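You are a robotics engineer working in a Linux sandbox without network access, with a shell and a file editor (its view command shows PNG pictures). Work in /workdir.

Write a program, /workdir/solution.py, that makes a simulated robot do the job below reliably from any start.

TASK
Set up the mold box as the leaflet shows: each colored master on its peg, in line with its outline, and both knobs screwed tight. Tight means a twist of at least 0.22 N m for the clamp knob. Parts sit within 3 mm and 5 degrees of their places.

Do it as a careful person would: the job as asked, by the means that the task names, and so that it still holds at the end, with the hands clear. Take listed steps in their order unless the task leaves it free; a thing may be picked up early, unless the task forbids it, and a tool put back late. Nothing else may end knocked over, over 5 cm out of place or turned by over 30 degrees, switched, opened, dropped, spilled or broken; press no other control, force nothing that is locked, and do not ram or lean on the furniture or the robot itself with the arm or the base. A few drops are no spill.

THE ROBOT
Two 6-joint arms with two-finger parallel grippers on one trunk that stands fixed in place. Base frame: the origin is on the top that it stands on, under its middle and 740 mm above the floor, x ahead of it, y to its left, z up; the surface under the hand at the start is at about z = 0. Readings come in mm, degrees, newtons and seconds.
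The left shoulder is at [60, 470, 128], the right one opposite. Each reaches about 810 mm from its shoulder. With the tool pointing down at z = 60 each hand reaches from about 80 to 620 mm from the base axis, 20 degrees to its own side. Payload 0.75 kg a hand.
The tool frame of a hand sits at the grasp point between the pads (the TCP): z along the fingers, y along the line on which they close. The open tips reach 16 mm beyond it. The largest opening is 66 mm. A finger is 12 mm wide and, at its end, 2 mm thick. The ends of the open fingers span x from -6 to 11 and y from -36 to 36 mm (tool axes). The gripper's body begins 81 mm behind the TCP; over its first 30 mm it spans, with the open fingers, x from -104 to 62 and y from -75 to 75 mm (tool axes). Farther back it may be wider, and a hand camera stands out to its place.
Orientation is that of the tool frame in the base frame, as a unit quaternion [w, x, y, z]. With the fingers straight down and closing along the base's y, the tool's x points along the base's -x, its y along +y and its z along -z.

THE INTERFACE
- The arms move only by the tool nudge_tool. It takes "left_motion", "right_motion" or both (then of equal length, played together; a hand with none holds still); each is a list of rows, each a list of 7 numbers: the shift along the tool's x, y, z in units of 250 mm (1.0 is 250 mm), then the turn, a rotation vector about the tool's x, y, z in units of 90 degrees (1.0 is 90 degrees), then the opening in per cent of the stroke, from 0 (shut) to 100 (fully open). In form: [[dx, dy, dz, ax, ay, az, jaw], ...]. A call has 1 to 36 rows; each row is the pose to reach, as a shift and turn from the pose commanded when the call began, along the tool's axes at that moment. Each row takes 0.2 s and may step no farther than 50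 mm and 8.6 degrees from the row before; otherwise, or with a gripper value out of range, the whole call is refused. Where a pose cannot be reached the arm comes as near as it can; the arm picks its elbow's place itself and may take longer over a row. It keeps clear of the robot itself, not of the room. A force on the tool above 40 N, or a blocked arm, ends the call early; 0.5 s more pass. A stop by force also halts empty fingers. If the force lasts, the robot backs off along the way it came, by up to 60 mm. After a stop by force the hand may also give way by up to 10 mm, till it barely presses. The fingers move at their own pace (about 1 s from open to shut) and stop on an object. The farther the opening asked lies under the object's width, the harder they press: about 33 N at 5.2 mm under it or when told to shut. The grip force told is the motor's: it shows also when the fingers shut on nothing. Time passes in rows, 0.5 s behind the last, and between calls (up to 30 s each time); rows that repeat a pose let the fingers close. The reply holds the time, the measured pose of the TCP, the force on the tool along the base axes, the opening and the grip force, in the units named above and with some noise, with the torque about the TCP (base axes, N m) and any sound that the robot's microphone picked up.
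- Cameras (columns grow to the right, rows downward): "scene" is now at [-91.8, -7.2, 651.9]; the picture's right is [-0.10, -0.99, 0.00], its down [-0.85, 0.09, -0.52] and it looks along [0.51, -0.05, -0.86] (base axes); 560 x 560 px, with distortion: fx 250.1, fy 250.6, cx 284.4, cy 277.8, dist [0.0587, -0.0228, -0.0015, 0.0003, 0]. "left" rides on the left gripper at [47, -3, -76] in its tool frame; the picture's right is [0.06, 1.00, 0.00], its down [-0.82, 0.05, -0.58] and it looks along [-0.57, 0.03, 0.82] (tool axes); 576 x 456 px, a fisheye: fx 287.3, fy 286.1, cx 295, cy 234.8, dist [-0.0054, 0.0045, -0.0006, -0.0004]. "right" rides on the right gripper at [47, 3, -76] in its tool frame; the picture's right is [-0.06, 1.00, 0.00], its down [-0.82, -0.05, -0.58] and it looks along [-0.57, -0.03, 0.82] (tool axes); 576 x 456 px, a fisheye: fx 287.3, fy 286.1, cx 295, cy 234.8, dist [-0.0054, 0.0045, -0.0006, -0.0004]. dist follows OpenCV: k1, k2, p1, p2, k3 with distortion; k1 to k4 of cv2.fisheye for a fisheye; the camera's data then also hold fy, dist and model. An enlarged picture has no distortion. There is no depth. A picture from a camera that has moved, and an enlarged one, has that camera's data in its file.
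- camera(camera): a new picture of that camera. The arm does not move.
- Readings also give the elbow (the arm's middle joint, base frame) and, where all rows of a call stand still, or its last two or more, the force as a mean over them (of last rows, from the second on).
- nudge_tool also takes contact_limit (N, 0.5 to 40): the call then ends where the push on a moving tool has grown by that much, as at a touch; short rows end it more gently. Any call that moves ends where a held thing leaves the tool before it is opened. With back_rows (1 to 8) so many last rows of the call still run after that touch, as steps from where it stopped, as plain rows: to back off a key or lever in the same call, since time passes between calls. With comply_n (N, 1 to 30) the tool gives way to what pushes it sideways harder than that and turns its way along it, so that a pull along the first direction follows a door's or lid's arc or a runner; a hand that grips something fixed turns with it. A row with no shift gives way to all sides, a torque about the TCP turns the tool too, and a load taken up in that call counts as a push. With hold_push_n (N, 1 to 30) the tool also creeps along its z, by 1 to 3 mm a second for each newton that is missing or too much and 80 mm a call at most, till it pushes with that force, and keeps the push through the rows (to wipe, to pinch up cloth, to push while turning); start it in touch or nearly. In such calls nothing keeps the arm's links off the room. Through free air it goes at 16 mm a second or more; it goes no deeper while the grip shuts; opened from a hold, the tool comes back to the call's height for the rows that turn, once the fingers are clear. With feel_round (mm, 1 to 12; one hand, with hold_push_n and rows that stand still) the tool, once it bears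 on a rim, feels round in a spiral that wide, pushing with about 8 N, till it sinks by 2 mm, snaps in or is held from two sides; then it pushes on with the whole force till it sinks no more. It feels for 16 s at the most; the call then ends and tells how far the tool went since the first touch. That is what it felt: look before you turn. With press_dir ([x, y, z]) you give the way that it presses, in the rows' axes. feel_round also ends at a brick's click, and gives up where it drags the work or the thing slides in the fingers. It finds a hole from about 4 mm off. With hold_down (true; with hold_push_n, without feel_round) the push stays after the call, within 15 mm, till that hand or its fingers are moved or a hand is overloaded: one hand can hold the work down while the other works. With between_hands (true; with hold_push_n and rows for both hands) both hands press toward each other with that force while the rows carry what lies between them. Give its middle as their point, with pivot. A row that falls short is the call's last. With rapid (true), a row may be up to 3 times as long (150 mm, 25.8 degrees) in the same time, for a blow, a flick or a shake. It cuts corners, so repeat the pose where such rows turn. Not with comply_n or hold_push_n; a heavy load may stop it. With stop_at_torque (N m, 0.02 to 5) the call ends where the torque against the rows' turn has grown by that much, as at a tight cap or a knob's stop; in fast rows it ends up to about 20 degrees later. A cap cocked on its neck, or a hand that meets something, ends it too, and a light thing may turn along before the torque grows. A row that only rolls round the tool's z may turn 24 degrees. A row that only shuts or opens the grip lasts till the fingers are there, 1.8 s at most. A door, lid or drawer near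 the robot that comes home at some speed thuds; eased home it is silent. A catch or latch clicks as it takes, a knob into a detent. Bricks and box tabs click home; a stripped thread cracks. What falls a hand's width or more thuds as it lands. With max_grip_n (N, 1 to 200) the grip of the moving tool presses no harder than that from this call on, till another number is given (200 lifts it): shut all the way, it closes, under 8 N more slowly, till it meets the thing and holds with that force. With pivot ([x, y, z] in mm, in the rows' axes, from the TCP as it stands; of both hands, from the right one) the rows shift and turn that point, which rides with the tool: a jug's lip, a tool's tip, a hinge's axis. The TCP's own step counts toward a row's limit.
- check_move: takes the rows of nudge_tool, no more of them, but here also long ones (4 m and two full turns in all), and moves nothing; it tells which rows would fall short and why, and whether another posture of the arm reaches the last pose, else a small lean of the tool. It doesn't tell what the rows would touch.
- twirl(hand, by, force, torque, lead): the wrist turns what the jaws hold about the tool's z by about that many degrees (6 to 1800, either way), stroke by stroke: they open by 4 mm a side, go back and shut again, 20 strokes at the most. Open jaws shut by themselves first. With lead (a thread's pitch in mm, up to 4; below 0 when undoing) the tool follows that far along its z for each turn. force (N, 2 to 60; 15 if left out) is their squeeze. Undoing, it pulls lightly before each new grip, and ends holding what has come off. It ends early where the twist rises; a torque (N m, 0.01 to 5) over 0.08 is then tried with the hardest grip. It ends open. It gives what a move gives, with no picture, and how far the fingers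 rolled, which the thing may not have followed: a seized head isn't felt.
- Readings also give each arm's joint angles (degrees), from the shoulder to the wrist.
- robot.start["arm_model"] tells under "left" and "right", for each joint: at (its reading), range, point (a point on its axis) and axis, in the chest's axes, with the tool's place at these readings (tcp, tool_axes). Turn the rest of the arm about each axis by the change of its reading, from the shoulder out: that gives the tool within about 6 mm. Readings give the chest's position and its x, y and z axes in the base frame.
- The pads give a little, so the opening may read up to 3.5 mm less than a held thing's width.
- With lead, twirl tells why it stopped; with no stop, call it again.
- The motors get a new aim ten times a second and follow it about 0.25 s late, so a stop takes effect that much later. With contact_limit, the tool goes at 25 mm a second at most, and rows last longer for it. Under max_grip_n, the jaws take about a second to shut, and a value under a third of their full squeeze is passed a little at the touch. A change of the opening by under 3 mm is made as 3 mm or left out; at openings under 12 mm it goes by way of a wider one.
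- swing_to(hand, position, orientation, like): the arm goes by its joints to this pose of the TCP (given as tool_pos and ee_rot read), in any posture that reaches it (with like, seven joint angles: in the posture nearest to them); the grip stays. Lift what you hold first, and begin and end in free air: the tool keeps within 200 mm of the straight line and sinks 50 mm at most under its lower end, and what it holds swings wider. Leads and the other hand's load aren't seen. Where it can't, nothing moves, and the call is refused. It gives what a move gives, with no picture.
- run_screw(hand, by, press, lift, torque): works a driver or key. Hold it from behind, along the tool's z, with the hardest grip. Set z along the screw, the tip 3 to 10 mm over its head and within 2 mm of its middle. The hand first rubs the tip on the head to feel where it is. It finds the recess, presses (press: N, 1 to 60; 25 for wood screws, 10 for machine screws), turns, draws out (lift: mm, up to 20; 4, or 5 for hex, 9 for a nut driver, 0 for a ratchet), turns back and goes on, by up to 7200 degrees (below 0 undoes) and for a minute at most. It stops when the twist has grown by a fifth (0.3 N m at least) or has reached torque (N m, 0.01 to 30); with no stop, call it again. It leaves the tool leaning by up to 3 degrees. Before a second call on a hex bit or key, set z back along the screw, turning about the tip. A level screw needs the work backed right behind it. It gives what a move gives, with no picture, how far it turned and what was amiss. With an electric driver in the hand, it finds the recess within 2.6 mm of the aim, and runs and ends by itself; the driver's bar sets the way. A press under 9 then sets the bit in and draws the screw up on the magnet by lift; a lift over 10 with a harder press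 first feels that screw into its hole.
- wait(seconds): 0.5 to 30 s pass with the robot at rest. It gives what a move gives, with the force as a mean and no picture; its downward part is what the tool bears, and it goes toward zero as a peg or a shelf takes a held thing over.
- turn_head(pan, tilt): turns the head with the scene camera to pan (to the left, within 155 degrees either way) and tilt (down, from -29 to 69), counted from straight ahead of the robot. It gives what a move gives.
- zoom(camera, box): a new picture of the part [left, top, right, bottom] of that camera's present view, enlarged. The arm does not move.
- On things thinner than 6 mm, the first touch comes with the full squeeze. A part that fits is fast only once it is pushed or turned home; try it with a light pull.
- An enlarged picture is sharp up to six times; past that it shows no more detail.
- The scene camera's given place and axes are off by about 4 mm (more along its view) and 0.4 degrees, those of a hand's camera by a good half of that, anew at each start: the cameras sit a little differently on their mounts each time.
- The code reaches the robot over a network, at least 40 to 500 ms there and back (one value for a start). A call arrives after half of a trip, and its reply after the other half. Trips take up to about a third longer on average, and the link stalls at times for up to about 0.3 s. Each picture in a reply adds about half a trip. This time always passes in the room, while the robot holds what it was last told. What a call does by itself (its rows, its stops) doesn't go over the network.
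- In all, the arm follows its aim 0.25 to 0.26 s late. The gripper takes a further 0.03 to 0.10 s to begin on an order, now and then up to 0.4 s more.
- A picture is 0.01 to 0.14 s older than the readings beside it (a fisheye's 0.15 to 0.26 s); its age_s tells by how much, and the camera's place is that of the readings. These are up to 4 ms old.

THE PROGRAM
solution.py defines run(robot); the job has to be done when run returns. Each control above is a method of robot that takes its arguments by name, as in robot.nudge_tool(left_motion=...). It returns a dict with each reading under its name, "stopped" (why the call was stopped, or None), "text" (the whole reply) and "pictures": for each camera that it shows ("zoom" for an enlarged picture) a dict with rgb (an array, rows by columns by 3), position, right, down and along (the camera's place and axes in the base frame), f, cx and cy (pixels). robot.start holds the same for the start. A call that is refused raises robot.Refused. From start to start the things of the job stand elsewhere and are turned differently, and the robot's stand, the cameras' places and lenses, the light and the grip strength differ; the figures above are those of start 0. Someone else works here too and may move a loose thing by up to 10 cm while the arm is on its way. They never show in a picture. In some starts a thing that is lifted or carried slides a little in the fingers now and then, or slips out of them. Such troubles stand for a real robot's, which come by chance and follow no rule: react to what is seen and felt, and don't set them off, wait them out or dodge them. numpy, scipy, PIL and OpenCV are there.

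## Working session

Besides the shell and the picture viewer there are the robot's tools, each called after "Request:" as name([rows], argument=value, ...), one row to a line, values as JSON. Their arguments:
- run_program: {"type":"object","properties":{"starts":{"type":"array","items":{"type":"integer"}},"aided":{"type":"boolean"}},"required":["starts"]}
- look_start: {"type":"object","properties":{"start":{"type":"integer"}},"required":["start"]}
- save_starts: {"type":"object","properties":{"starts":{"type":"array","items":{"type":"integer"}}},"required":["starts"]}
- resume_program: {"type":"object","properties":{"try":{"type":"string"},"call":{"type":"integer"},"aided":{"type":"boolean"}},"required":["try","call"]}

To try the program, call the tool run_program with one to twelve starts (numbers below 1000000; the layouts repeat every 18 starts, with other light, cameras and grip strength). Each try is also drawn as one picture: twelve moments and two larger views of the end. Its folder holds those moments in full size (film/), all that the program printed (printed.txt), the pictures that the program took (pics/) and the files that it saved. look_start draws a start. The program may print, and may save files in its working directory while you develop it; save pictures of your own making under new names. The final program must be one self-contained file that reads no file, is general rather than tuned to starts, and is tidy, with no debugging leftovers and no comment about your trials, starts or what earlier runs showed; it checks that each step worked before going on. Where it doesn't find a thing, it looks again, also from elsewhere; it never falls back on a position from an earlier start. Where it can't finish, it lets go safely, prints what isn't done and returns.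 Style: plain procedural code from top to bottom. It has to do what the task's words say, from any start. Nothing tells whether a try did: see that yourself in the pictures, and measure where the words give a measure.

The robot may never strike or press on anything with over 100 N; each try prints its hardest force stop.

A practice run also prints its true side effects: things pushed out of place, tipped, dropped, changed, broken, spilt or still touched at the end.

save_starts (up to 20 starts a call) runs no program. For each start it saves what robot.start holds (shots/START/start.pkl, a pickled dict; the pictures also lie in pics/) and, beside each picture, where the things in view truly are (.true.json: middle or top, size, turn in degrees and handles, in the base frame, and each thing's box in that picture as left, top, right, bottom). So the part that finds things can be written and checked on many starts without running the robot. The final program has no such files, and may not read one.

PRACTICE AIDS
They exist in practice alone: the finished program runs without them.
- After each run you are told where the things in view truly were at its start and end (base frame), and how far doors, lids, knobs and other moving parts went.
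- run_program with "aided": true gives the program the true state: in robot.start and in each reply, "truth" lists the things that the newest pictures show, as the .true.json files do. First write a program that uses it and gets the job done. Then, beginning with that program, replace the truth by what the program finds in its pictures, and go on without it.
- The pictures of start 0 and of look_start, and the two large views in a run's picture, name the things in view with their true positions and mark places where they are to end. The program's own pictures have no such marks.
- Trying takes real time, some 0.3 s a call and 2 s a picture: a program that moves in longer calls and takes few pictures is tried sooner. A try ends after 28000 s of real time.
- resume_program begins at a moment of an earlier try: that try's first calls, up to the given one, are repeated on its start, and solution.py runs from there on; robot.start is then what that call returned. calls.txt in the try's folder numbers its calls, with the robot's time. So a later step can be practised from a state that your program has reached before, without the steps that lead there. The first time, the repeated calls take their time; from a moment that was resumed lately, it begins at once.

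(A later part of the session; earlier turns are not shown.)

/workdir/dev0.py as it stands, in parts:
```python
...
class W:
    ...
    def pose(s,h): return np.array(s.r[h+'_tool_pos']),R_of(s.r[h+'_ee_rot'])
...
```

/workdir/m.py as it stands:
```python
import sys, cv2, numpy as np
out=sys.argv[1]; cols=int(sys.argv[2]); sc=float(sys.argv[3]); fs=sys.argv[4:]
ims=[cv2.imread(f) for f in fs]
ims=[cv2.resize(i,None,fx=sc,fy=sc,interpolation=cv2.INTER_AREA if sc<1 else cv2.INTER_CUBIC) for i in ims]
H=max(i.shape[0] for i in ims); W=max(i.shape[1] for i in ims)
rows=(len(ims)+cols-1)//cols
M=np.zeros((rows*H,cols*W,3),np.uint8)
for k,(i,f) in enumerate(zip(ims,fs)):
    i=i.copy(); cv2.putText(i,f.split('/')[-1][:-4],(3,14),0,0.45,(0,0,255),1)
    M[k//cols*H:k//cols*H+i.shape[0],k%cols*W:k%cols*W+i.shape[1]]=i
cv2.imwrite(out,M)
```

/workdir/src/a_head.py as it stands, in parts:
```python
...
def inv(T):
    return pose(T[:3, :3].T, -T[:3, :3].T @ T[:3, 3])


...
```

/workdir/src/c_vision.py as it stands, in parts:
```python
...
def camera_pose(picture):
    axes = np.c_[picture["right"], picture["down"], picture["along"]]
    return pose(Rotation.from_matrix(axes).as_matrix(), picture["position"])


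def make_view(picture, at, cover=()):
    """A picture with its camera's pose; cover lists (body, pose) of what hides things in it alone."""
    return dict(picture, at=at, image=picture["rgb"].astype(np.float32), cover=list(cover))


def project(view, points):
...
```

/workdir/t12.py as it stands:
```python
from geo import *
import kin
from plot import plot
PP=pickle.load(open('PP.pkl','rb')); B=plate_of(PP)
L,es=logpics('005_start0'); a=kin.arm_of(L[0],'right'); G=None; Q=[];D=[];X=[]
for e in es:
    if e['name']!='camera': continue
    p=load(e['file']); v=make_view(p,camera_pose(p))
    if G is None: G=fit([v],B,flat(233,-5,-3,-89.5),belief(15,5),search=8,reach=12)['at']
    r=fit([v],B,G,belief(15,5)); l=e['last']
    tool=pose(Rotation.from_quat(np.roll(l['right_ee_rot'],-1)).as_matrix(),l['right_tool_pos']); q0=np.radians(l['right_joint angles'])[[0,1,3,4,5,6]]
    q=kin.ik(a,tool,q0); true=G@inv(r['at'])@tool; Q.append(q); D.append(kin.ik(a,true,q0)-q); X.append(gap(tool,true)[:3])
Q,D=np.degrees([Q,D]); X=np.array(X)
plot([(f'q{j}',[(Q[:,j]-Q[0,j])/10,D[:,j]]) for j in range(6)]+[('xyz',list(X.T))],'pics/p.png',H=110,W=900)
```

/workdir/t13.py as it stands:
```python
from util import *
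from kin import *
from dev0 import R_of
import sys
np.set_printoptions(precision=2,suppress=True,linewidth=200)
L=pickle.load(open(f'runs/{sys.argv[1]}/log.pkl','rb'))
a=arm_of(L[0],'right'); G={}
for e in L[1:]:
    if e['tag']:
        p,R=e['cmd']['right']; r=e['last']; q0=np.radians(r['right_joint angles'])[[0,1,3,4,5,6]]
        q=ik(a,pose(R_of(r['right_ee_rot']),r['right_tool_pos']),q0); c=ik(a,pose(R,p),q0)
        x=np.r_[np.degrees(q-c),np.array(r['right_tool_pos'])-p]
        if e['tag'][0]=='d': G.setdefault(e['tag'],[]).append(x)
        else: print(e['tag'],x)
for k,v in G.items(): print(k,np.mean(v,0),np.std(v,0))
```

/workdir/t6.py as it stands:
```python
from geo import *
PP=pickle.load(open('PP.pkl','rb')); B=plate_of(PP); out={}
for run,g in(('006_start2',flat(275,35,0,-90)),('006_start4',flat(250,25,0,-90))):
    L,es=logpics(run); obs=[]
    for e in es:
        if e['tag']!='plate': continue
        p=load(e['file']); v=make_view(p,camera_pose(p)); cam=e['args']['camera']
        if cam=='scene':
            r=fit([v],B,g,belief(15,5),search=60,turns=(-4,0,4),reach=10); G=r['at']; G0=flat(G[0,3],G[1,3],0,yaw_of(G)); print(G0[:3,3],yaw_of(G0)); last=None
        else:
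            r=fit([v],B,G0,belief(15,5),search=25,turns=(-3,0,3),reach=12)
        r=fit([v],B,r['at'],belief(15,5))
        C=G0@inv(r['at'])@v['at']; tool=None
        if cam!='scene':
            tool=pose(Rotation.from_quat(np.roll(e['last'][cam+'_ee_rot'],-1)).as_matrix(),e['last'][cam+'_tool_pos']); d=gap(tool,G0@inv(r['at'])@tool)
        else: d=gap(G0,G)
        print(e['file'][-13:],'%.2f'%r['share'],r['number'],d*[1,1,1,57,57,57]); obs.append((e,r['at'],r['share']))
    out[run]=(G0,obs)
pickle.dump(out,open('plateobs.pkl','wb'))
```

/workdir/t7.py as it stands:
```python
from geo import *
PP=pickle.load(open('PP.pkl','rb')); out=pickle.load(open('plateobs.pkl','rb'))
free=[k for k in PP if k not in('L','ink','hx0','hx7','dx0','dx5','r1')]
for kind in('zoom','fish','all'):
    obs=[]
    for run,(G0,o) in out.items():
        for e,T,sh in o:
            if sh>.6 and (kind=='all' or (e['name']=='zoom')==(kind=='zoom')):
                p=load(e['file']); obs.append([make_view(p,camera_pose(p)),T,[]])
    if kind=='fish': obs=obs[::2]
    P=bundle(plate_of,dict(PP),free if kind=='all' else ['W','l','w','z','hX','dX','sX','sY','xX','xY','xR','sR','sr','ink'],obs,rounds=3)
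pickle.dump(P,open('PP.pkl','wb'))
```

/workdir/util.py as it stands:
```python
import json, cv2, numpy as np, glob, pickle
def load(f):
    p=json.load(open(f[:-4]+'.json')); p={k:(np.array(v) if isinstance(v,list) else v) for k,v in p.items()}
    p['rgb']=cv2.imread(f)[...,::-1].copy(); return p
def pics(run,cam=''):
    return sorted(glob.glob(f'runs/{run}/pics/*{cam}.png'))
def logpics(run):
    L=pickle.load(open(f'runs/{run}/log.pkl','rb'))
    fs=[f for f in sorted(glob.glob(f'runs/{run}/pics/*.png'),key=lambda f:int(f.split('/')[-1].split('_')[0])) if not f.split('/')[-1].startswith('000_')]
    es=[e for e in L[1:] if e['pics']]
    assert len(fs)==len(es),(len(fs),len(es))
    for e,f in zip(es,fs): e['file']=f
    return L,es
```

```bash
cd /workdir && cat t11.py t8.py; cat shots/0/pics/000_scene.true.json | head -c 5000
```

```text
from geo import *
import ast
def prism(o,h,name,pieces):
    b=new_body()
    for p in pieces: add_block(b,p,0,h,name)
    add_prism_edges(b,at_height(o,0),at_height(o,h)); return b
def fan(o,k):
    n=len(o); return [np.vstack([[(0,0)],o[np.arange(i,i+k+1)%n]]) for i in range(0,n,k)]
H=np.array([(0,-19.84),(9.01,-11.91),(16.24,-3.22),(19.42,5.91),(17.27,13.32),(11.07,16.69),(4.94,15.79),(0,11.16)])/1.05
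D=np.array([(0,-16.37),(7.11,-14.8),(13.09,-9.41),(15.18,-2.0),(12.89,5.86),(0,22.41)])/1.05
def heart(P): h=H*(P['sx'],P['sy']); return prism(mirrored(h),P['h'],'heart',[h,h*(-1,1)])
def drop(P): o=mirrored(D*(P['sx'],P['sy'])); return prism(o,P['h'],'drop',[o])
def star(P): o=ring([P['r'],P['R']]*5,10,54); return prism(o,P['h'],'star',fan(o,2))
def hexagon(P): o=ring(P['R'],6); return prism(o,P['h'],'hexagon',[o])
def knob(P):
    o=ring([P['r0'],P['r1'],P['r2'],P['r3'],P['r2'],P['r1']]*7,42,P['ph']); return prism(o,P['h'],'knob',fan(o,6))
def wall(P,name):
    L,t,h,a,b,d=P['L'],P['t'],P['h'],P['a'],P['b'],P['d']; B=new_body()
    o=np.array([(L,0),(L,h),(b,h),(b,h-d),(a,h-d),(a,h)]); o=np.vstack([o,o[::-1]*(-1,1)])
    f=(lambda z:z) if name=='long wall' else (lambda z:h-z)
    for x0,x1,z1 in((-L,-b,h),(-a,a,h),(b,L,h),(-L,L,h-d)): add_block(B,rectangle(x0,x1,-t,t),f(0),f(z1),name)
    add_prism_edges(B,*(np.c_[o[:,0],np.full(12,y),f(o[:,1])] for y in(-t,t))); return B
def frame(P):
    L,W,l,w,E,e,h=(P[k] for k in 'LWlwEeh'); B=new_body()
    for r in((-L,L,w,W),(-L,L,-W,-w),(l,L,-W,W),(-L,-l,-W,W),(l,E,-e,e),(-E,-l,-e,e)): add_block(B,rectangle(*r),0,h,'frame')
    o=np.array([(L,-W),(L,-e),(E,-e),(E,e),(L,e),(L,W)]); o=np.vstack([o,-o])
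    for o in(o,rectangle(-l,l,-w,w)): add_prism_edges(B,at_height(o,0),at_height(o,h))
    return B
Ps={'heart':(heart,dict(sx=1.,sy=1.,h=18.),['sx','sy']),'drop':(drop,dict(sx=1.,sy=1.,h=18.),['sx','sy']),'star':(star,dict(R=20.86,r=11.55,h=18.),['r','h']),'hexagon':(hexagon,dict(R=18.5,h=18.),['h']),
 'knob':(knob,dict(r0=15.8,r1=16.1,r2=16.9,r3=17.3,ph=180/7,h=19.),['r0','r1','r2','r3']),
 'long wall':(lambda P:wall(P,'long wall'),dict(L=95.,t=4.,h=45.,a=70.,b=79.5,d=22.5),['t','h','a','b','d']),
 'short wall':(lambda P:wall(P,'short wall'),dict(L=75.,t=4.,h=45.,a=50.,b=59.5,d=22.5),['t','h','a','b','d']),
 'frame':(frame,dict(L=85.,W=64.5,l=70.,w=50.,E=119.5,e=16.,h=8.),list('LWlweh'))}
def rack():
    B=new_body()
    for y in(-63,-21,21,63): add_block(B,rectangle(-40,40,y-10,y+10),0,18,'wood')
    add_block(B,rectangle(-40,40,-81,81),0,6,'wood'); return B
def rest():
    B=new_body()
    for x in(-56,56): add_block(B,rectangle(x-6,x+6,-68,68),0,14,'wood')
    add_block(B,rectangle(-56,56,-8,8),0,6,'wood'); return B
if __name__=='__main__':
  obs={k:[] for k in Ps}; ims=[]
  for run in('006_start2','006_start4'):
    L,es=logpics(run); th=L[0]['truth']; G0,po=pickle.load(open('plateobs.pkl','rb'))[run]
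    for e in es:
        if e['tag'] in('plate','scene','leaflet'): continue
        p=load(e['file']); cam=e['args']['camera']; C=camera_pose(p)
        if cam!='scene':
            o=[o for o in po if o[0]['args']['camera']==cam][1]; r=o[0]['last']
            tool=lambda r:pose(Rotation.from_quat(np.roll(r[cam+'_ee_rot'],-1)).as_matrix(),r[cam+'_tool_pos'])
            T0=tool(r); true=G0@inv(o[1])@T0; q=lambda r:r[cam+'_joint angles'][0]*(1 if cam=='right' else -1)
            d=gap(T0,true); Z=flat(yaw=q(e['last'])-q(r))[:3,:3]; C=stepped(tool(e['last']),np.r_[Z@d[:3],Z@d[3:]])@inv(tool(e['last']))@C
        v=make_view(p,C)
        items=[]
        for t in th:
            n=t['name'].replace(' master','').replace('clamp ',''); T=flat(*t['centre'][:2],t['foot_top_z'][0],t['yaw'])
            items.append((n,Ps[n][0](Ps[n][1]) if n in Ps else rack() if 'rack' in n else rest() if 'rest' in n else new_body(),T))
        for k,(n,B,T) in enumerate(items):
            if n in Ps and (n in e['tag'] or ('wall' in n and 'wall' in e['tag'])):
                oth=[(b,t) for j,(_,b,t) in enumerate(items) if j!=k]
                r=fit([v],B,T,belief(8,2),oth,search=14 if 'wall' in n else 20,turns=(-16,-8,0,8,16,24,32) if n=='knob' else (0,),reach=12); r=fit([v],B,r['at'],belief(8,3),oth)
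                if r['share']>.35 and r['number']>40:
                    obs[n].append([v,r['at'],oth]); 
                    if e['name']=='zoom': print(n,e['file'][-12:],'%.2f'%r['share'],r['number'],gap(T,r['at'])*[1,1,1,57,57,57])
  for n,(f,P,free) in Ps.items():
    print(n,len(obs[n]),end=' ')
    if obs[n]:
        bundle(f,P,free,obs[n],rounds=4); z=[o for o in obs[n] if 'model' not in o[0]]
        if z: v,T,oth=z[-1]; ims.append(cv2.resize(overlay(v,[(f(P),T)],oth),None,fx=.75,fy=.75,interpolation=cv2.INTER_AREA))
  tile(ims,4,'pics/c.png')
from geo import *
import kin
from scipy.optimize import least_squares
out=pickle.load(open('plateobs.pkl','rb'))
for run,(G0,o) in out.items():
    L,es=logpics(run)
    for h in('right','left'):
        a=kin.arm_of(L[0],h); D=[]
        for e,T,sh in o:
            if sh>.6 and e['name']=='camera':
                if e['args']['camera']!=h: continue
                p=load(e['file']); C=camera_pose(p); r=e['last']
                tool=pose(Rotation.from_quat(np.roll(r[h+'_ee_rot'],-1)).as_matrix(),r[h+'_tool_pos'])
                q=kin.ik(a,tool,np.radians(r[h+'_joint angles'])[[0,1,3,4,5,6]]); qc=kin.ik(a,pose(e['cmd'][h][1],e['cmd'][h][0]),q)
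                F,J,pt,ax=kin.fk(a,q)
                m=[(pt[2]*.7+pt[1]*.3,.8),(pt[3],.6),(pt[5]*.5+F[:3,3]*.5,1.)]
                tau=np.array([sum(np.cross(c-pt[j],[0,0,-w*9.81e-3])@ax[j] for k,(c,w) in enumerate(m) if j<=[1,3,4][k]) for j in range(6)])
                D.append((q,tool,G0@inv(T)@tool,tau,q-qc))
        for name,nx in(('offsets',6),('+mount,base',15),('+sag',18),('+cmd',24)):
            def res(x):
                x=np.r_[x,np.zeros(24-len(x))]; r=[]
                for q,tool,true,tau,dq in D:
                    F=kin.fk(a,q+np.radians(x[:6])+np.radians(np.array([0,x[15],x[16],0,x[17],0])*tau)+x[18:]*dq)[0]
                    F=flat(*x[12:15])@F@stepped(np.eye(4),x[6:12]*[1,1,1,.01745,.01745,.01745]); r.append(gap(F,true)*[1,1,1,200,200,200])
                return np.r_[np.ravel(r),x[6:9]/2,x[9:12]/.25,x[12:15]/4,x[15:]/1]
            s=least_squares(res,np.zeros(nx)); r=s.fun[:6*len(D)].reshape(-1,6)
            print(run,h,name,'rms',np.sqrt((r**2).mean(0))*[1,1,1,.286,.286,.286],s.x if nx in(18,24) else '')
{"time_s": 0.0, "things": [{"name": "heart master", "centre": [7.0, -194.0, 9.0], "size": [37.0, 35.0, 18.0], "yaw": 49.0, "tilt": 0, "foot_top_z": [0.0, 18.0], "box": [346, 366, 363, 382]}, {"name": "star master", "centre": [546.0, -288.0, 9.0], "size": [40.0, 38.0, 18.0], "yaw": -133.0, "tilt": 0, "foot_top_z": [0.0, 18.0], "box": [337, 205, 348, 216]}, {"name": "drop master", "centre": [51.0, -95.0, 9.0], "size": [29.0, 37.0, 18.0], "yaw": 44.0, "tilt": 0, "foot_top_z": [0.0, 18.0], "box": [306, 350, 319, 364]}, {"name": "hexagon master", "centre": [526.0, -353.0, 9.0], "size": [37.0, 32.0, 18.0], "yaw": -165.0, "tilt": 0, "foot_top_z": [0.0, 18.0], "box": [357, 207, 368, 218]}, {"name": "long wall", "centre": [240.0, 267.0, 29.0], "size":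 [190.0, 8.0, 45.0], "yaw": -89.0, "tilt": 0, "foot_top_z": [6.0, 51.0], "box": [128, 292, 208, 309]}, {"name": "short wall", "centre": [198.0, 266.0, 29.0], "size": [150.0, 8.0, 45.0], "yaw": -89.0, "tilt": 0, "foot_top_z": [6.0, 51.0], "box": [133, 306, 199, 322]}, {"name": "long wall", "centre": [324.0, 268.0, 29.0], "size": [190.0, 8.0, 45.0], "yaw": -89.0, "tilt": 0, "foot_top_z": [6.0, 51.0], "box": [134, 265, 208, 283]}, {"name": "short wall", "centre": [282.0, 267.0, 29.0], "size": [150.0, 8.0, 45.0], "yaw": -89.0, "tilt": 0, "foot_top_z": [6.0, 51.0], "box": [139, 279, 201, 294]}, {"name": "clamp frame", "centre": [239.0, -306.0, 18.0], "size": [239.0, 129.0, 8.0], "yaw": -95.0, "tilt": 0, "foot_top_z": [14.0, 22.0], "box": [332, 264, 418, 305]}, {"name": "clamp knob", "centre": [84.0, 304.0, 10.0], "size": [34.0, 34.0, 19.0], "yaw": 170.0, "tilt": 0, "foot_top_z": [0.0, 19.0], "box": [139, 355, 156, 370]}, {"name": "clamp knob", "centre": [410.0, 237.0, 10.0], "size": [34.0, 34.0, 19.0], "yaw": -169.0, "tilt": 0, "foot_top_z": [0.0, 19.0], "box": [183, 247, 194, 258]}, {"name": "wall rack", "centre": [261.0, 267.0, 9.0], "size": [80.0, 162.0, 18.0], "yaw": -89.0, "tilt": 0, "foot_top_z": [0.0, 18.0], "box": [153, 276, 190, 326]}, {"name": "leaflet", "centre": [573.0, 82.0, 133.0], "size": [420.0, 193.0, 265.0], "yaw": -97.0, "tilt": 0, "foot_top_z": [0.0, 265.0], "box": [146, 125, 301, 235]}, {"name": "frame rest", "centre": [239.0, -306.0, 7.0], "size": [124.0, 136.0, 14.0], "yaw": -95.0, "tilt": 0, "foot_top_z": [0.0, 14.0], "box": [348, 269, 401, 307]}]}
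```

View /workdir/start0/pics/000_scene.png

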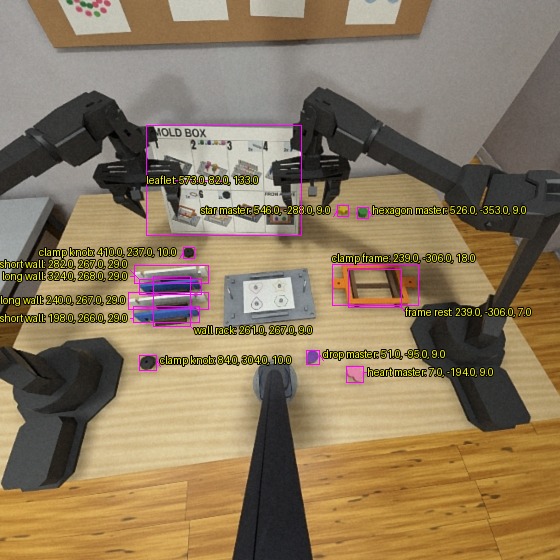

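```bash
cd /workdir && python -c "
import pickle,numpy as np,json,glob
np.set_printoptions(precision=1,suppress=True,linewidth=200)
s=pickle.load(open('shots/0/start.pkl','rb'))
print([k for k in s]); print(s['arm_model']['right'])
print({k:v for k,v in s['pictures']['right'].items() if k!='rgb'})
P=pickle.load(open('plates.pkl','rb')); print(type(P))
for i in range(18):
    t=json.load(open(f'shots/{i}/pics/000_scene.true.json'))['things']
    T=P[i]; T=T['at'] if isinstance(T,dict) else T
    print(i,np.array(T)[:2,3].round(),' '.join(x['name'].replace(' master','').replace('clamp ','')[:4]+str(tuple(int(v) for v in x['centre'][:2]))+(str(int(x['yaw'])) if x['name'] in('wall rack','clamp frame','leaflet') else '') for x in t if x['name'] not in('long wall','short wall','frame rest')).replace(', ',','))
"; ls runs; ls runs/006_start2
```

```text
['stopped', 'text', 'clock', 'left_tool_pos', 'left_ee_rot', 'left_force', 'left_wrist_torque', 'left_width', 'left_grip_force', 'left_joint angles', 'left_elbow', 'right_tool_pos', 'right_ee_rot', 'right_force', 'right_wrist_torque', 'right_width', 'right_grip_force', 'right_joint angles', 'right_elbow', 'chest position', 'chest axes', 'head pan, tilt', 'pictures', 'arm_model']
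{'at': [52.65, 20.62, 0.0, 59.25, 0.11, 101.33, 51.94], 'range': [[-175.0, 175.0], [-104.0, 70.0], [0.0, 0.0], [2.0, 178.0], [-175.0, 175.0], [-105.0, 126.0], [-175.0, 175.0]], 'point': [[60.0, -470.0, -48.0], [60.0, -470.0, 0.0], [60.0, -470.0, 0.0], [157.9, -341.7, 259.9], [277.3, -185.2, 295.0], [337.0, -106.9, 312.6], [335.6, -108.5, 207.9]], 'axis': [[0.0, 0.0, 1.0], [-0.795, 0.6066, 0.0], [0.0, 0.0, 0.0], [-0.795, 0.6066, 0.0], [0.5972, 0.7826, 0.176], [-0.7952, 0.6064, 0.0019], [-0.0141, -0.0154, -0.9998]], 'slides': [False, False, False, False, False, False, False], 'tcp': [334.3, -110.0, 112.9], 'tool_axes': [[-0.9998, -0.0119, 0.0135], [-0.0121, 0.9998, -0.0153], [-0.0133, -0.0154, -0.9998]]}
{'position': array([ 288.5, -105.6,  316.6]), 'right': array([ 0.,  1., -0.]), 'down': array([ 0.8, -0. ,  0.6]), 'along': array([ 0.6, -0. , -0.8]), 'f': 287.3, 'cx': 295.0, 'cy': 234.8, 'fy': 286.1, 'dist': array([-0.,  0., -0., -0.]), 'model': 'fisheye', 'age_s': 0.246}
<class 'dict'>
0 [243.   6.] hear(7,-194) star(546,-288) drop(51,-95) hexa(526,-353) fram(239,-306)-95 knob(84,304) knob(410,237) wall(261,267)-89 leaf(573,82)-97
1 [277. -48.] hear(434,-225) star(412,60) drop(453,-392) hexa(388,-161) fram(193,-262)-120 knob(439,-53) knob(407,194) wall(201,252)-79 leaf(603,-82)-87
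2 [280.  57.] hear(333,-146) star(470,-51) drop(412,-242) hexa(482,-401) fram(171,-251)-59 knob(476,266) knob(149,159) wall(341,308)-109 leaf(633,106)-88
3 [300. -48.] hear(488,-389) star(43,-212) drop(159,-20) hexa(153,-155) fram(333,-321)-80 knob(479,308) knob(446,0) wall(166,231)-104 leaf(627,-88)-84
4 [288.  52.] hear(535,-350) star(122,-43) drop(457,-329) hexa(426,-91) fram(201,-269)-74 knob(549,355) knob(437,107) leaf(593,72)-94 wall(362,352)-76
5 [283.   3.] hear(434,-411) star(90,-140) drop(365,-412) hexa(419,-264) fram(278,-224)-84 knob(210,175) knob(446,115) wall(333,288)-87 leaf(592,35)-91
6 [297. -52.] hear(547,-447) star(359,117) drop(141,-211) hexa(447,-244) fram(331,-386)-96 knob(443,-47) knob(179,-35) wall(189,242)-72 leaf(609,-85)-92
7 [296. -49.] hear(377,-383) star(117,4) drop(542,-391) hexa(410,-131) fram(186,-281)-72 knob(479,345) knob(146,109) leaf(571,-120)-89 wall(273,269)-96
8 [281.  48.] hear(400,-177) star(399,97) drop(370,-243) hexa(331,-344) fram(170,-232)-92 knob(43,327) knob(468,60) wall(392,330)-98 leaf(606,167)-89
9 [237.  -0.] hear(541,-289) star(388,-212) drop(383,-108) hexa(255,-426) fram(231,-235)-102 knob(333,423) knob(367,256) wall(205,262)-91 leaf(577,45)-91
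10 [284.   5.] hear(511,-404) star(474,-273) drop(122,52) hexa(142,-192) fram(342,-243)-97 knob(170,260) knob(387,79) wall(329,262)-74 leaf(585,27)-76
11 [237. -98.] hear(424,-401) star(379,-92) drop(426,-222) hexa(80,-267) fram(264,-389)-91 knob(388,0) knob(163,189) wall(312,199)-101 leaf(563,-174)-89
12 [291.  50.] hear(507,-244) star(430,-89) drop(148,36) hexa(423,47) fram(196,-265)-68 knob(489,345) knob(144,181) wall(310,320)-81 leaf(631,67)-96
13 [286.  54.] hear(380,-276) star(441,235) drop(413,-56) hexa(523,-210) fram(178,-216)-68 knob(421,17) knob(550,380) wall(250,316)-102 leaf(608,94)-92
14 [279. -54.] hear(478,-307) star(557,-430) drop(160,-144) hexa(422,-223) fram(278,-330)-69 knob(151,138) knob(404,323) wall(230,262)-108 leaf(628,-16)-88
15 [299.  51.] hear(436,-98) star(419,-171) drop(352,-385) hexa(85,-17) fram(306,-213)-89 knob(162,82) knob(553,398) wall(352,357)-96 leaf(609,101)-82
16 [248. -52.] hear(330,-432) star(362,-314) drop(398,-77) hexa(428,-155) fram(214,-271)-84 knob(372,64) knob(111,156) leaf(578,-41)-87 wall(233,251)-91
17 [235.  -3.] hear(382,-262) star(108,-230) drop(408,-381) hexa(228,-454) fram(252,-271)-97 knob(110,28) knob(387,316) leaf(556,44)-104 wall(234,273)-70
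002_start1
003_start0
004_start0
005_start0
006_start2
006_start4
007_start0
008_start0
calls.txt
film
film.png
log.pkl
pics
printed.txt
solution.py
```

```bash
cd /workdir && python -c "
from util import *
L,es=logpics('005_start0')
for e in es: print(e['file'].split('/')[-1],e['name'],e['args'],e['tag'],e['last']['right_width'],e['last']['left_width'],np.round(e['last']['right_tool_pos']),np.round(e['last']['left_tool_pos']))
"
```

```text
003_zoom.png zoom {'camera': 'scene', 'box': [218, 242, 322, 346]} None 65.9 65.9 [ 301. -398.  236.] [301. 398. 237.]
012_right.png camera {'camera': 'right'} None 65.9 65.9 [252.  -5. 100.] [300. 399. 236.]
015_right.png camera {'camera': 'right'} None 65.9 65.9 [252.  -4. 101.] [300. 399. 236.]
019_right.png camera {'camera': 'right'} None 65.9 65.9 [255.  -3. 101.] [300. 399. 236.]
022_right.png camera {'camera': 'right'} None 65.9 65.9 [258.  -3. 100.] [300. 399. 236.]
025_right.png camera {'camera': 'right'} None 65.9 65.9 [258.  -3. 100.] [300. 399. 235.]
029_right.png camera {'camera': 'right'} None 65.9 65.9 [256.  -2.  98.] [300. 399. 235.]
032_right.png camera {'camera': 'right'} None 65.9 65.9 [251.  -2.  96.] [300. 399. 235.]
035_right.png camera {'camera': 'right'} None 65.9 65.9 [247.  -2.  93.] [300. 399. 235.]
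039_right.png camera {'camera': 'right'} None 65.9 65.9 [243.  -1.  93.] [300. 399. 235.]
042_right.png camera {'camera': 'right'} None 65.9 65.9 [241.  -2.  92.] [300. 399. 235.]
045_right.png camera {'camera': 'right'} None 65.9 65.9 [240.  -2.  92.] [300. 400. 235.]
049_right.png camera {'camera': 'right'} None 65.9 65.9 [242.  -3.  93.] [300. 400. 235.]
052_right.png camera {'camera': 'right'} None 65.9 65.9 [246.  -3.  96.] [300. 400. 235.]
055_right.png camera {'camera': 'right'} None 65.9 65.9 [248.   0. 100.] [300. 400. 235.]
059_right.png camera {'camera': 'right'} None 65.9 65.9 [249.   4. 100.] [300. 400. 235.]
062_right.png camera {'camera': 'right'} None 65.9 65.9 [250.   7. 100.] [300. 400. 235.]
065_right.png camera {'camera': 'right'} None 65.9 65.9 [250.   6.  97.] [300. 400. 235.]
069_right.png camera {'camera': 'right'} None 65.9 65.9 [249.   2.  92.] [300. 400. 235.]
072_right.png camera {'camera': 'right'} None 65.9 65.9 [247.  -0.  91.] [300. 400. 235.]
075_right.png camera {'camera': 'right'} None 65.9 65.9 [246.  -4.  92.] [300. 400. 235.]
079_right.png camera {'camera': 'right'} None 65.9 65.9 [247.  -8.  92.] [300. 400. 235.]
082_right.png camera {'camera': 'right'} None 65.9 65.9 [247. -12.  93.] [300. 400. 235.]
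085_right.png camera {'camera': 'right'} None 65.9 65.9 [248. -12.  94.] [300. 400. 235.]
089_right.png camera {'camera': 'right'} None 65.9 65.9 [249.  -8. 100.] [300. 400. 235.]
092_right.png camera {'camera': 'right'} None 65.9 65.9 [250.  -4. 100.] [300. 400. 235.]
095_right.png camera {'camera': 'right'} None 65.9 65.9 [250.  -4. 104.] [300. 400. 235.]
099_right.png camera {'camera': 'right'} None 65.9 65.9 [250.  -4. 107.] [299. 400. 235.]
102_right.png camera {'camera': 'right'} None 65.9 65.9 [250.  -4. 109.] [299. 400. 235.]
105_right.png camera {'camera': 'right'} None 65.9 65.9 [251.  -2. 109.] [299. 400. 235.]
109_right.png camera {'camera': 'right'} None 65.9 65.9 [251.  -2. 107.] [299. 400. 235.]
112_right.png camera {'camera': 'right'} None 65.9 65.9 [250.  -1. 104.] [299. 400. 235.]
115_right.png camera {'camera': 'right'} None 65.9 65.9 [251.  -1. 101.] [299. 400. 235.]
119_right.png camera {'camera': 'right'} None 65.9 65.9 [250.  -2.  97.] [299. 400. 236.]
122_right.png camera {'camera': 'right'} None 65.9 65.9 [251.  -1.  93.] [299. 400. 236.]
125_right.png camera {'camera': 'right'} None 65.9 65.9 [250.  -2.  93.] [299. 400. 236.]
129_right.png camera {'camera': 'right'} None 65.9 65.9 [249.  -4.  94.] [299. 400. 236.]
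132_right.png camera {'camera': 'right'} None 65.9 65.9 [249.  -4.  96.] [299. 400. 236.]
136_right.png camera {'camera': 'right'} None 65.9 65.9 [247.  -2.  92.] [299. 400. 236.]
141_right.png camera {'camera': 'right'} None 65.9 65.9 [249.  -5. 100.] [299. 400. 236.]
145_right.png camera {'camera': 'right'} None 65.9 65.9 [250.  -4. 101.] [299. 400. 236.]
150_right.png camera {'camera': 'right'} None 65.9 65.9 [248.  -0.  92.] [299. 400. 236.]
154_right.png camera {'camera': 'right'} None 65.9 65.9 [247.  -4.  96.] [299. 400. 236.]
159_right.png camera {'camera': 'right'} None 65.9 65.9 [252.  -2.  93.] [299. 400. 236.]
163_right.png camera {'camera': 'right'} None 65.9 65.9 [251.  -2.  92.] [299. 400. 236.]
168_right.png camera {'camera': 'right'} None 65.9 65.9 [247.  -3.  97.] [299. 400. 236.]
172_right.png camera {'camera': 'right'} None 65.9 65.9 [247.  -3.  97.] [299. 400. 236.]
177_right.png camera {'camera': 'right'} None 65.9 65.9 [248.  -2.  97.] [299. 400. 236.]
181_right.png camera {'camera': 'right'} None 65.9 65.9 [247.  -3.  97.] [299. 400. 236.]
186_right.png camera {'camera': 'right'} None 65.9 65.9 [247.  -2.  97.] [299. 400. 236.]
189_right.png camera {'camera': 'right'} jaw100 65.9 65.9 [247.  -2.  97.] [299. 400. 236.]
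190_zoom.png zoom {'camera': 'right', 'box': [175, 80, 415, 320]} jaw100 65.9 65.9 [247.  -2.  97.] [299. 400. 236.]
193_right.png camera {'camera': 'right'} jaw75 50.0 65.9 [247.  -3.  97.] [299. 400. 236.]
194_zoom.png zoom {'camera': 'right', 'box': [175, 80, 415, 320]} jaw75 50.0 65.9 [247.  -3.  97.] [299. 400. 236.]
198_right.png camera {'camera': 'right'} jaw50 32.9 65.9 [248.  -2.  98.] [299. 400. 236.]
199_zoom.png zoom {'camera': 'right', 'box': [175, 80, 415, 320]} jaw50 32.9 65.9 [248.  -2.  98.] [299. 400. 236.]
202_right.png camera {'camera': 'right'} jaw25 15.9 65.9 [248.  -2.  98.] [299. 400. 236.]
203_zoom.png zoom {'camera': 'right', 'box': [175, 80, 415, 320]} jaw25 15.9 65.9 [248.  -2.  98.] [299. 400. 236.]
207_right.png camera {'camera': 'right'} jaw12 8.1 65.9 [248.  -2.  98.] [299. 400. 236.]
208_zoom.png zoom {'camera': 'right', 'box': [175, 80, 415, 320]} jaw12 8.1 65.9 [248.  -2.  98.] [299. 400. 236.]
211_right.png camera {'camera': 'right'} jaw0 0.0 65.9 [248.  -2.  98.] [299. 400. 236.]
212_zoom.png zoom {'camera': 'right', 'box': [175, 80, 415, 320]} jaw0 0.0 65.9 [248.  -2.  98.] [299. 400. 236.]
```

```bash
cd /workdir && python m.py pics/a.png 2 1 runs/005_start0/pics/{189,198,207}_right.png start0/pics/000_left.png && ls runs/005_start0/film runs/006_start2/film
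```

```text
runs/005_start0/film:
00_0s.png
01_13s.png
02_24s.png
03_34s.png
04_45s.png
05_56s.png
06_73s.png
07_83s.png
08_94s.png
09_106s.png
10_119s.png
11_131s.png

runs/006_start2/film:
00_0s.png
01_16s.png
02_35s.png
03_60s.png
04_76s.png
05_92s.png
06_110s.png
07_133s.png
08_159s.png
09_200s.png
10_235s.png
11_271s.png
```

View /workdir/pics/a.png

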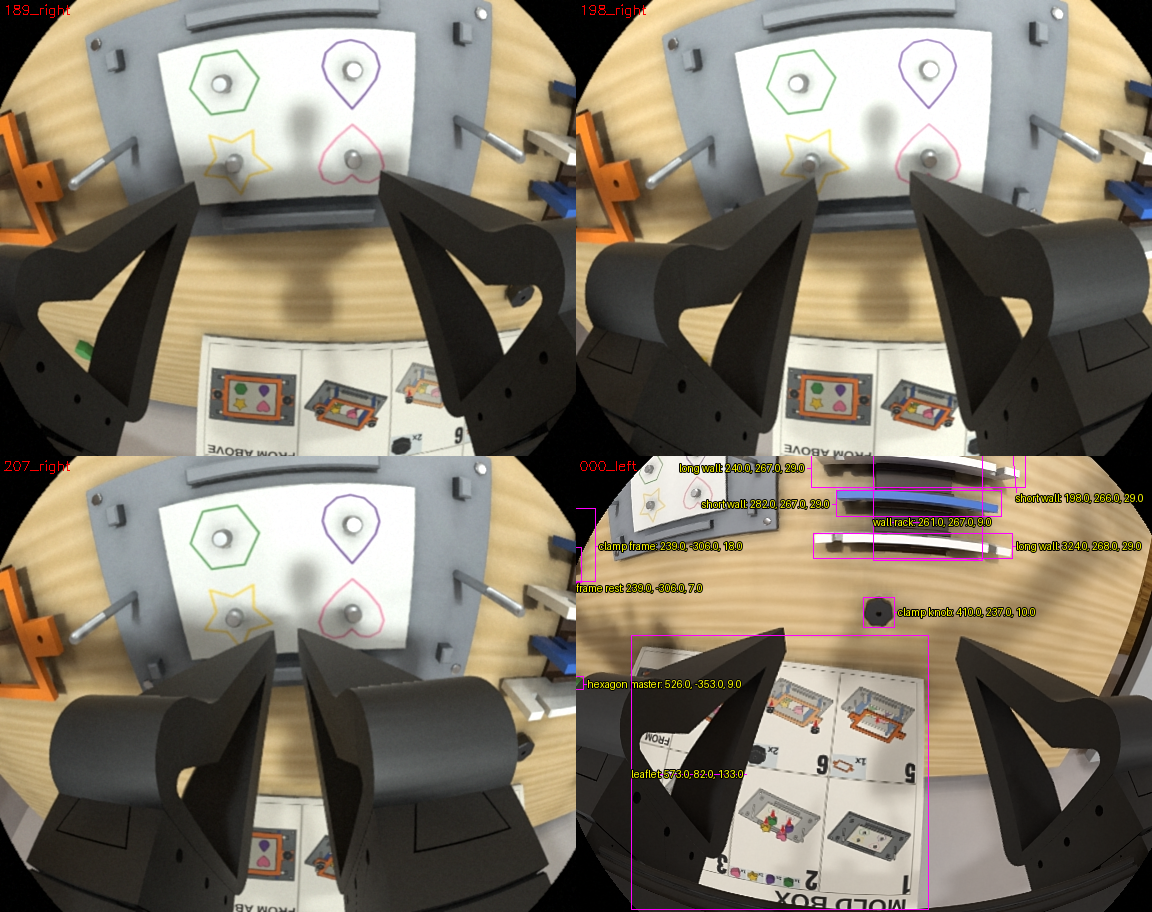

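```bash
cd /workdir && cat > t16.py <<'E'
from geo import *
from scipy.optimize import least_squares
L,es=logpics('005_start0')
V={}
for e in es:
    n=e['file'].split('/')[-1][:3]
    if n in('189','198','207'):
        p=load(e['file']); r=e['last']; tool=pose(Rotation.from_quat(np.roll(r['right_ee_rot'],-1)).as_matrix(),r['right_tool_pos'])
        V[n]=(make_view(p,inv(tool)@camera_pose(p)),r['right_width'])
print(V['189'][0]['at'])
P={'tip top':(-1,[(193,182),(239,177),(273,176)]),'tip bot':(-1,[(199,205),(241,200),(275,197)]),'shoulder':(-1,[(87,232),(149,224),(200,219)]),'inner base':(-1,[(143,415),(197,425),(241,434)]),
'Rtip top':(1,[(382,171),(335,172),(300,173)]),'Rtip bot':(1,[(379,194),(333,195),(299,196)]),'Rinner base':(1,[(449,412),(388,424),(338,433)]),'cyl out':(-1,[None,(10,285),(50,287)]),'cyl top':(-1,[None,(35,243),(80,240)]),'hole':(-1,[(41,367),(106,386),(179,400)])}
for n,(s,px) in P.items():
    f=lambda x:np.concatenate([project(v,x+[0,s*w/2,0])-p for (v,w),p in zip(V.values(),px) if p])
    r=least_squares(f,[5,0,-10.]); print(n,r.x,np.abs(r.fun).max().round(1))
E
python t16.py; python -c "
import cv2
im=cv2.imread('/workdir/runs/006_start2/film/05_92s.png'); print(im.shape)"; cp runs/006_start2/film/05_92s.png pics/a.png
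```

```text
[[ -0.06  -0.82  -0.57  46.5 ]
 [  1.    -0.05  -0.03   3.79]
 [ -0.    -0.57   0.82 -75.18]
 [  0.     0.     0.     1.  ]]
tip top [ 8.76 -1.63 14.72] 1.1
tip bot [-0.64 -2.08 15.77] 1.6
shoulder [ 20.12 -11.18 -31.18] 3.1
inner base [-26.94  -9.85 -54.82] 3.0
Rtip top [ 8.11 -0.93 16.49] 0.8
Rtip bot [-0.26 -1.73 15.22] 0.9
Rinner base [-24.81   5.77 -55.64] 1.8
cyl out [ 25.42 -28.23 -54.98] 1.0
cyl top [ 28.27 -25.05 -47.5 ] 0.1
hole [ 12.25  -9.25 -62.15] 0.8
(400, 640, 3)
```

View /workdir/pics/a.png

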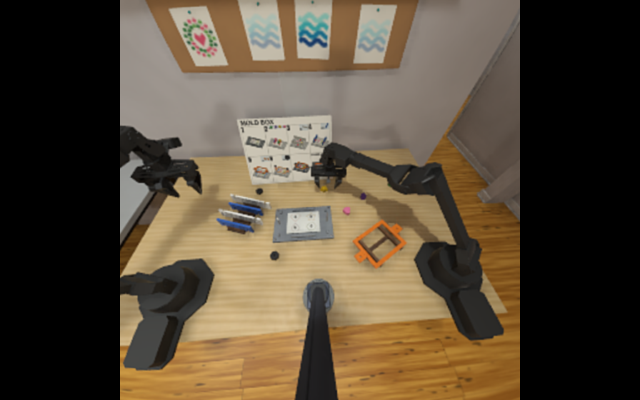

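```bash
cd /workdir && sed -n '/^def main/,$p' solution.py | head -60; cat t15.py | head -40; python -c "
import pickle
P=pickle.load(open('PP.pkl','rb')); print({k:round(v,2) for k,v in P.items() if k[:2] not in('hx','hy','dx','dy')})"; grep -n "fit(" t5.py t6.py t7.py t12.py t13.py t14.py | head
```

```text
def main(w,robot):
    rng=np.random.default_rng(1); h='right'; a=arm_of(robot.start,h)
    w.swing('left',[300,400,240],down(0)); w.swing('right',[300,-400,240],down(0))
    p=np.array([250.,0,110]); R=down(0)
    w.goto(h,[250,0,200],R); r=w.goto(h,p,R)
    q0=ik(a,pose(R,p),np.radians(r[h+'_joint angles'])[[0,1,3,4,5,6]])
    d=np.radians([.32,.8,-.65,.3,.3,.4])
    def go(qs,tag):
        Ts=[fk(a,q)[0] for q in qs]; w.path(h,[(T[:3,3],T[:3,:3]) for T in Ts],tag)
    for name,seq in (('d2',[(-1)**i*A for i,A in enumerate(np.linspace(2.2,.6,12))]),('d4',[(-1)**(i//2)*A for i,A in enumerate(np.linspace(1.7,.6,16))]),('d2s',[(-1)**i*A for i,A in enumerate(np.linspace(1.6,.9,20))]),('d2big',[(-1)**i*A for i,A in enumerate(np.linspace(3.5,.8,16))])):
        for k in range(10):
            q=ik(a,pose(R,p+rng.uniform(-4,4,3)),q0)
            go([q+d*A for A in seq]+[q],name)
    for A in (1.0,1.4,1.8,2.4):
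        go([q0+d*(-1)**i*B for i,B in enumerate(np.linspace(3,.6,12))]+[q0],'centre')
        for s in(1,1,1,-1,-1,-1): go([q0+d*A*s,q0],f'pulse{A*s}')
from geo import *
PP=pickle.load(open('PP.pkl','rb')); B=plate_of(PP); out={}
for i in range(18):
    s=pickle.load(open(f'shots/{i}/start.pkl','rb')); p=s['pictures']['scene']; v=make_view(p,camera_pose(p))
    r=fit([v],B,flat(265,0,0,-90),belief([40,40,.1],[.1,.1,10]),search=90,turns=(-8,-4,0,4,8),reach=6); T=r['at']; out[i]=T
    d=lambda P,s:np.hypot(*(moved(T,P)[:2]-(60,470*s)))
    th=json.load(open(f'shots/{i}/pics/000_scene.true.json'))['things']
    print(i,'%.2f'%r['share'],T[:2,3].round(),round(yaw_of(T),1),'L: star %d farwall %d rwall %d rstud %d | R: heart %d bar %d lwall %d lstud %d'%(d([34,22,0],1),d([0,54,0],1),d([74,0,0],1),d([102,0,0],1),d([-34,24,0],-1),d([0,-57,0],-1),d([-74,0,0],-1),d([-102,0,0],-1)),
     [(t['name'][:4],int(np.hypot(t['centre'][0]-60,t['centre'][1]-470)),int(np.hypot(t['centre'][0]-60,t['centre'][1]+470))) for t in th if 'knob' in t['name'] or ('master' in t['name'] and t['centre'][1]>-60)], set(tuple(t['size']) for t in th)==set(tuple(t['size']) for t in json.load(open('shots/0/pics/000_scene.true.json'))['things']))
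pickle.dump(out,open('plates.pkl','wb'))
{'L': 125.0, 'W': np.float64(79.86), 'l': np.float64(69.94), 'w': np.float64(49.95), 'z': np.float64(15.95), 'ink': np.float64(1.18), 'r0': np.float64(59.04), 'rz0': np.float64(18.97), 'r1': np.float64(60.83), 'rz1': np.float64(19.38), 'r2': np.float64(68.15), 'rl': np.float64(50.1), 's0': np.float64(95.89), 'sz0': np.float64(19.0), 's1': np.float64(95.78), 'sz1': np.float64(19.14), 's2': np.float64(104.19), 'sy0': np.float64(48.68), 'sy1': np.float64(60.13), 'hX': np.float64(-34.06), 'dX': np.float64(-34.04), 'sR': np.float64(21.9), 'sr': np.float64(12.12), 'sX': np.float64(34.07), 'sY': np.float64(22.11), 'xR': np.float64(19.44), 'xX': np.float64(34.06), 'xY': np.float64(-24.97)}
t5.py:6:    r=fit([v],B,flat(241,4.6,0,-90),belief(15,5),search=45,rolls=(-4,0,4),reach=10); r=fit([v],B,r['at'],belief(15,5))
t6.py:9:            r=fit([v],B,g,belief(15,5),search=60,turns=(-4,0,4),reach=10); G=r['at']; G0=flat(G[0,3],G[1,3],0,yaw_of(G)); print(G0[:3,3],yaw_of(G0)); last=None
t6.py:11:            r=fit([v],B,G0,belief(15,5),search=25,turns=(-3,0,3),reach=12)
t6.py:12:        r=fit([v],B,r['at'],belief(15,5))
t12.py:9:    if G is None: G=fit([v],B,flat(233,-5,-3,-89.5),belief(15,5),search=8,reach=12)['at']
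t12.py:10:    r=fit([v],B,G,belief(15,5)); l=e['last']
```

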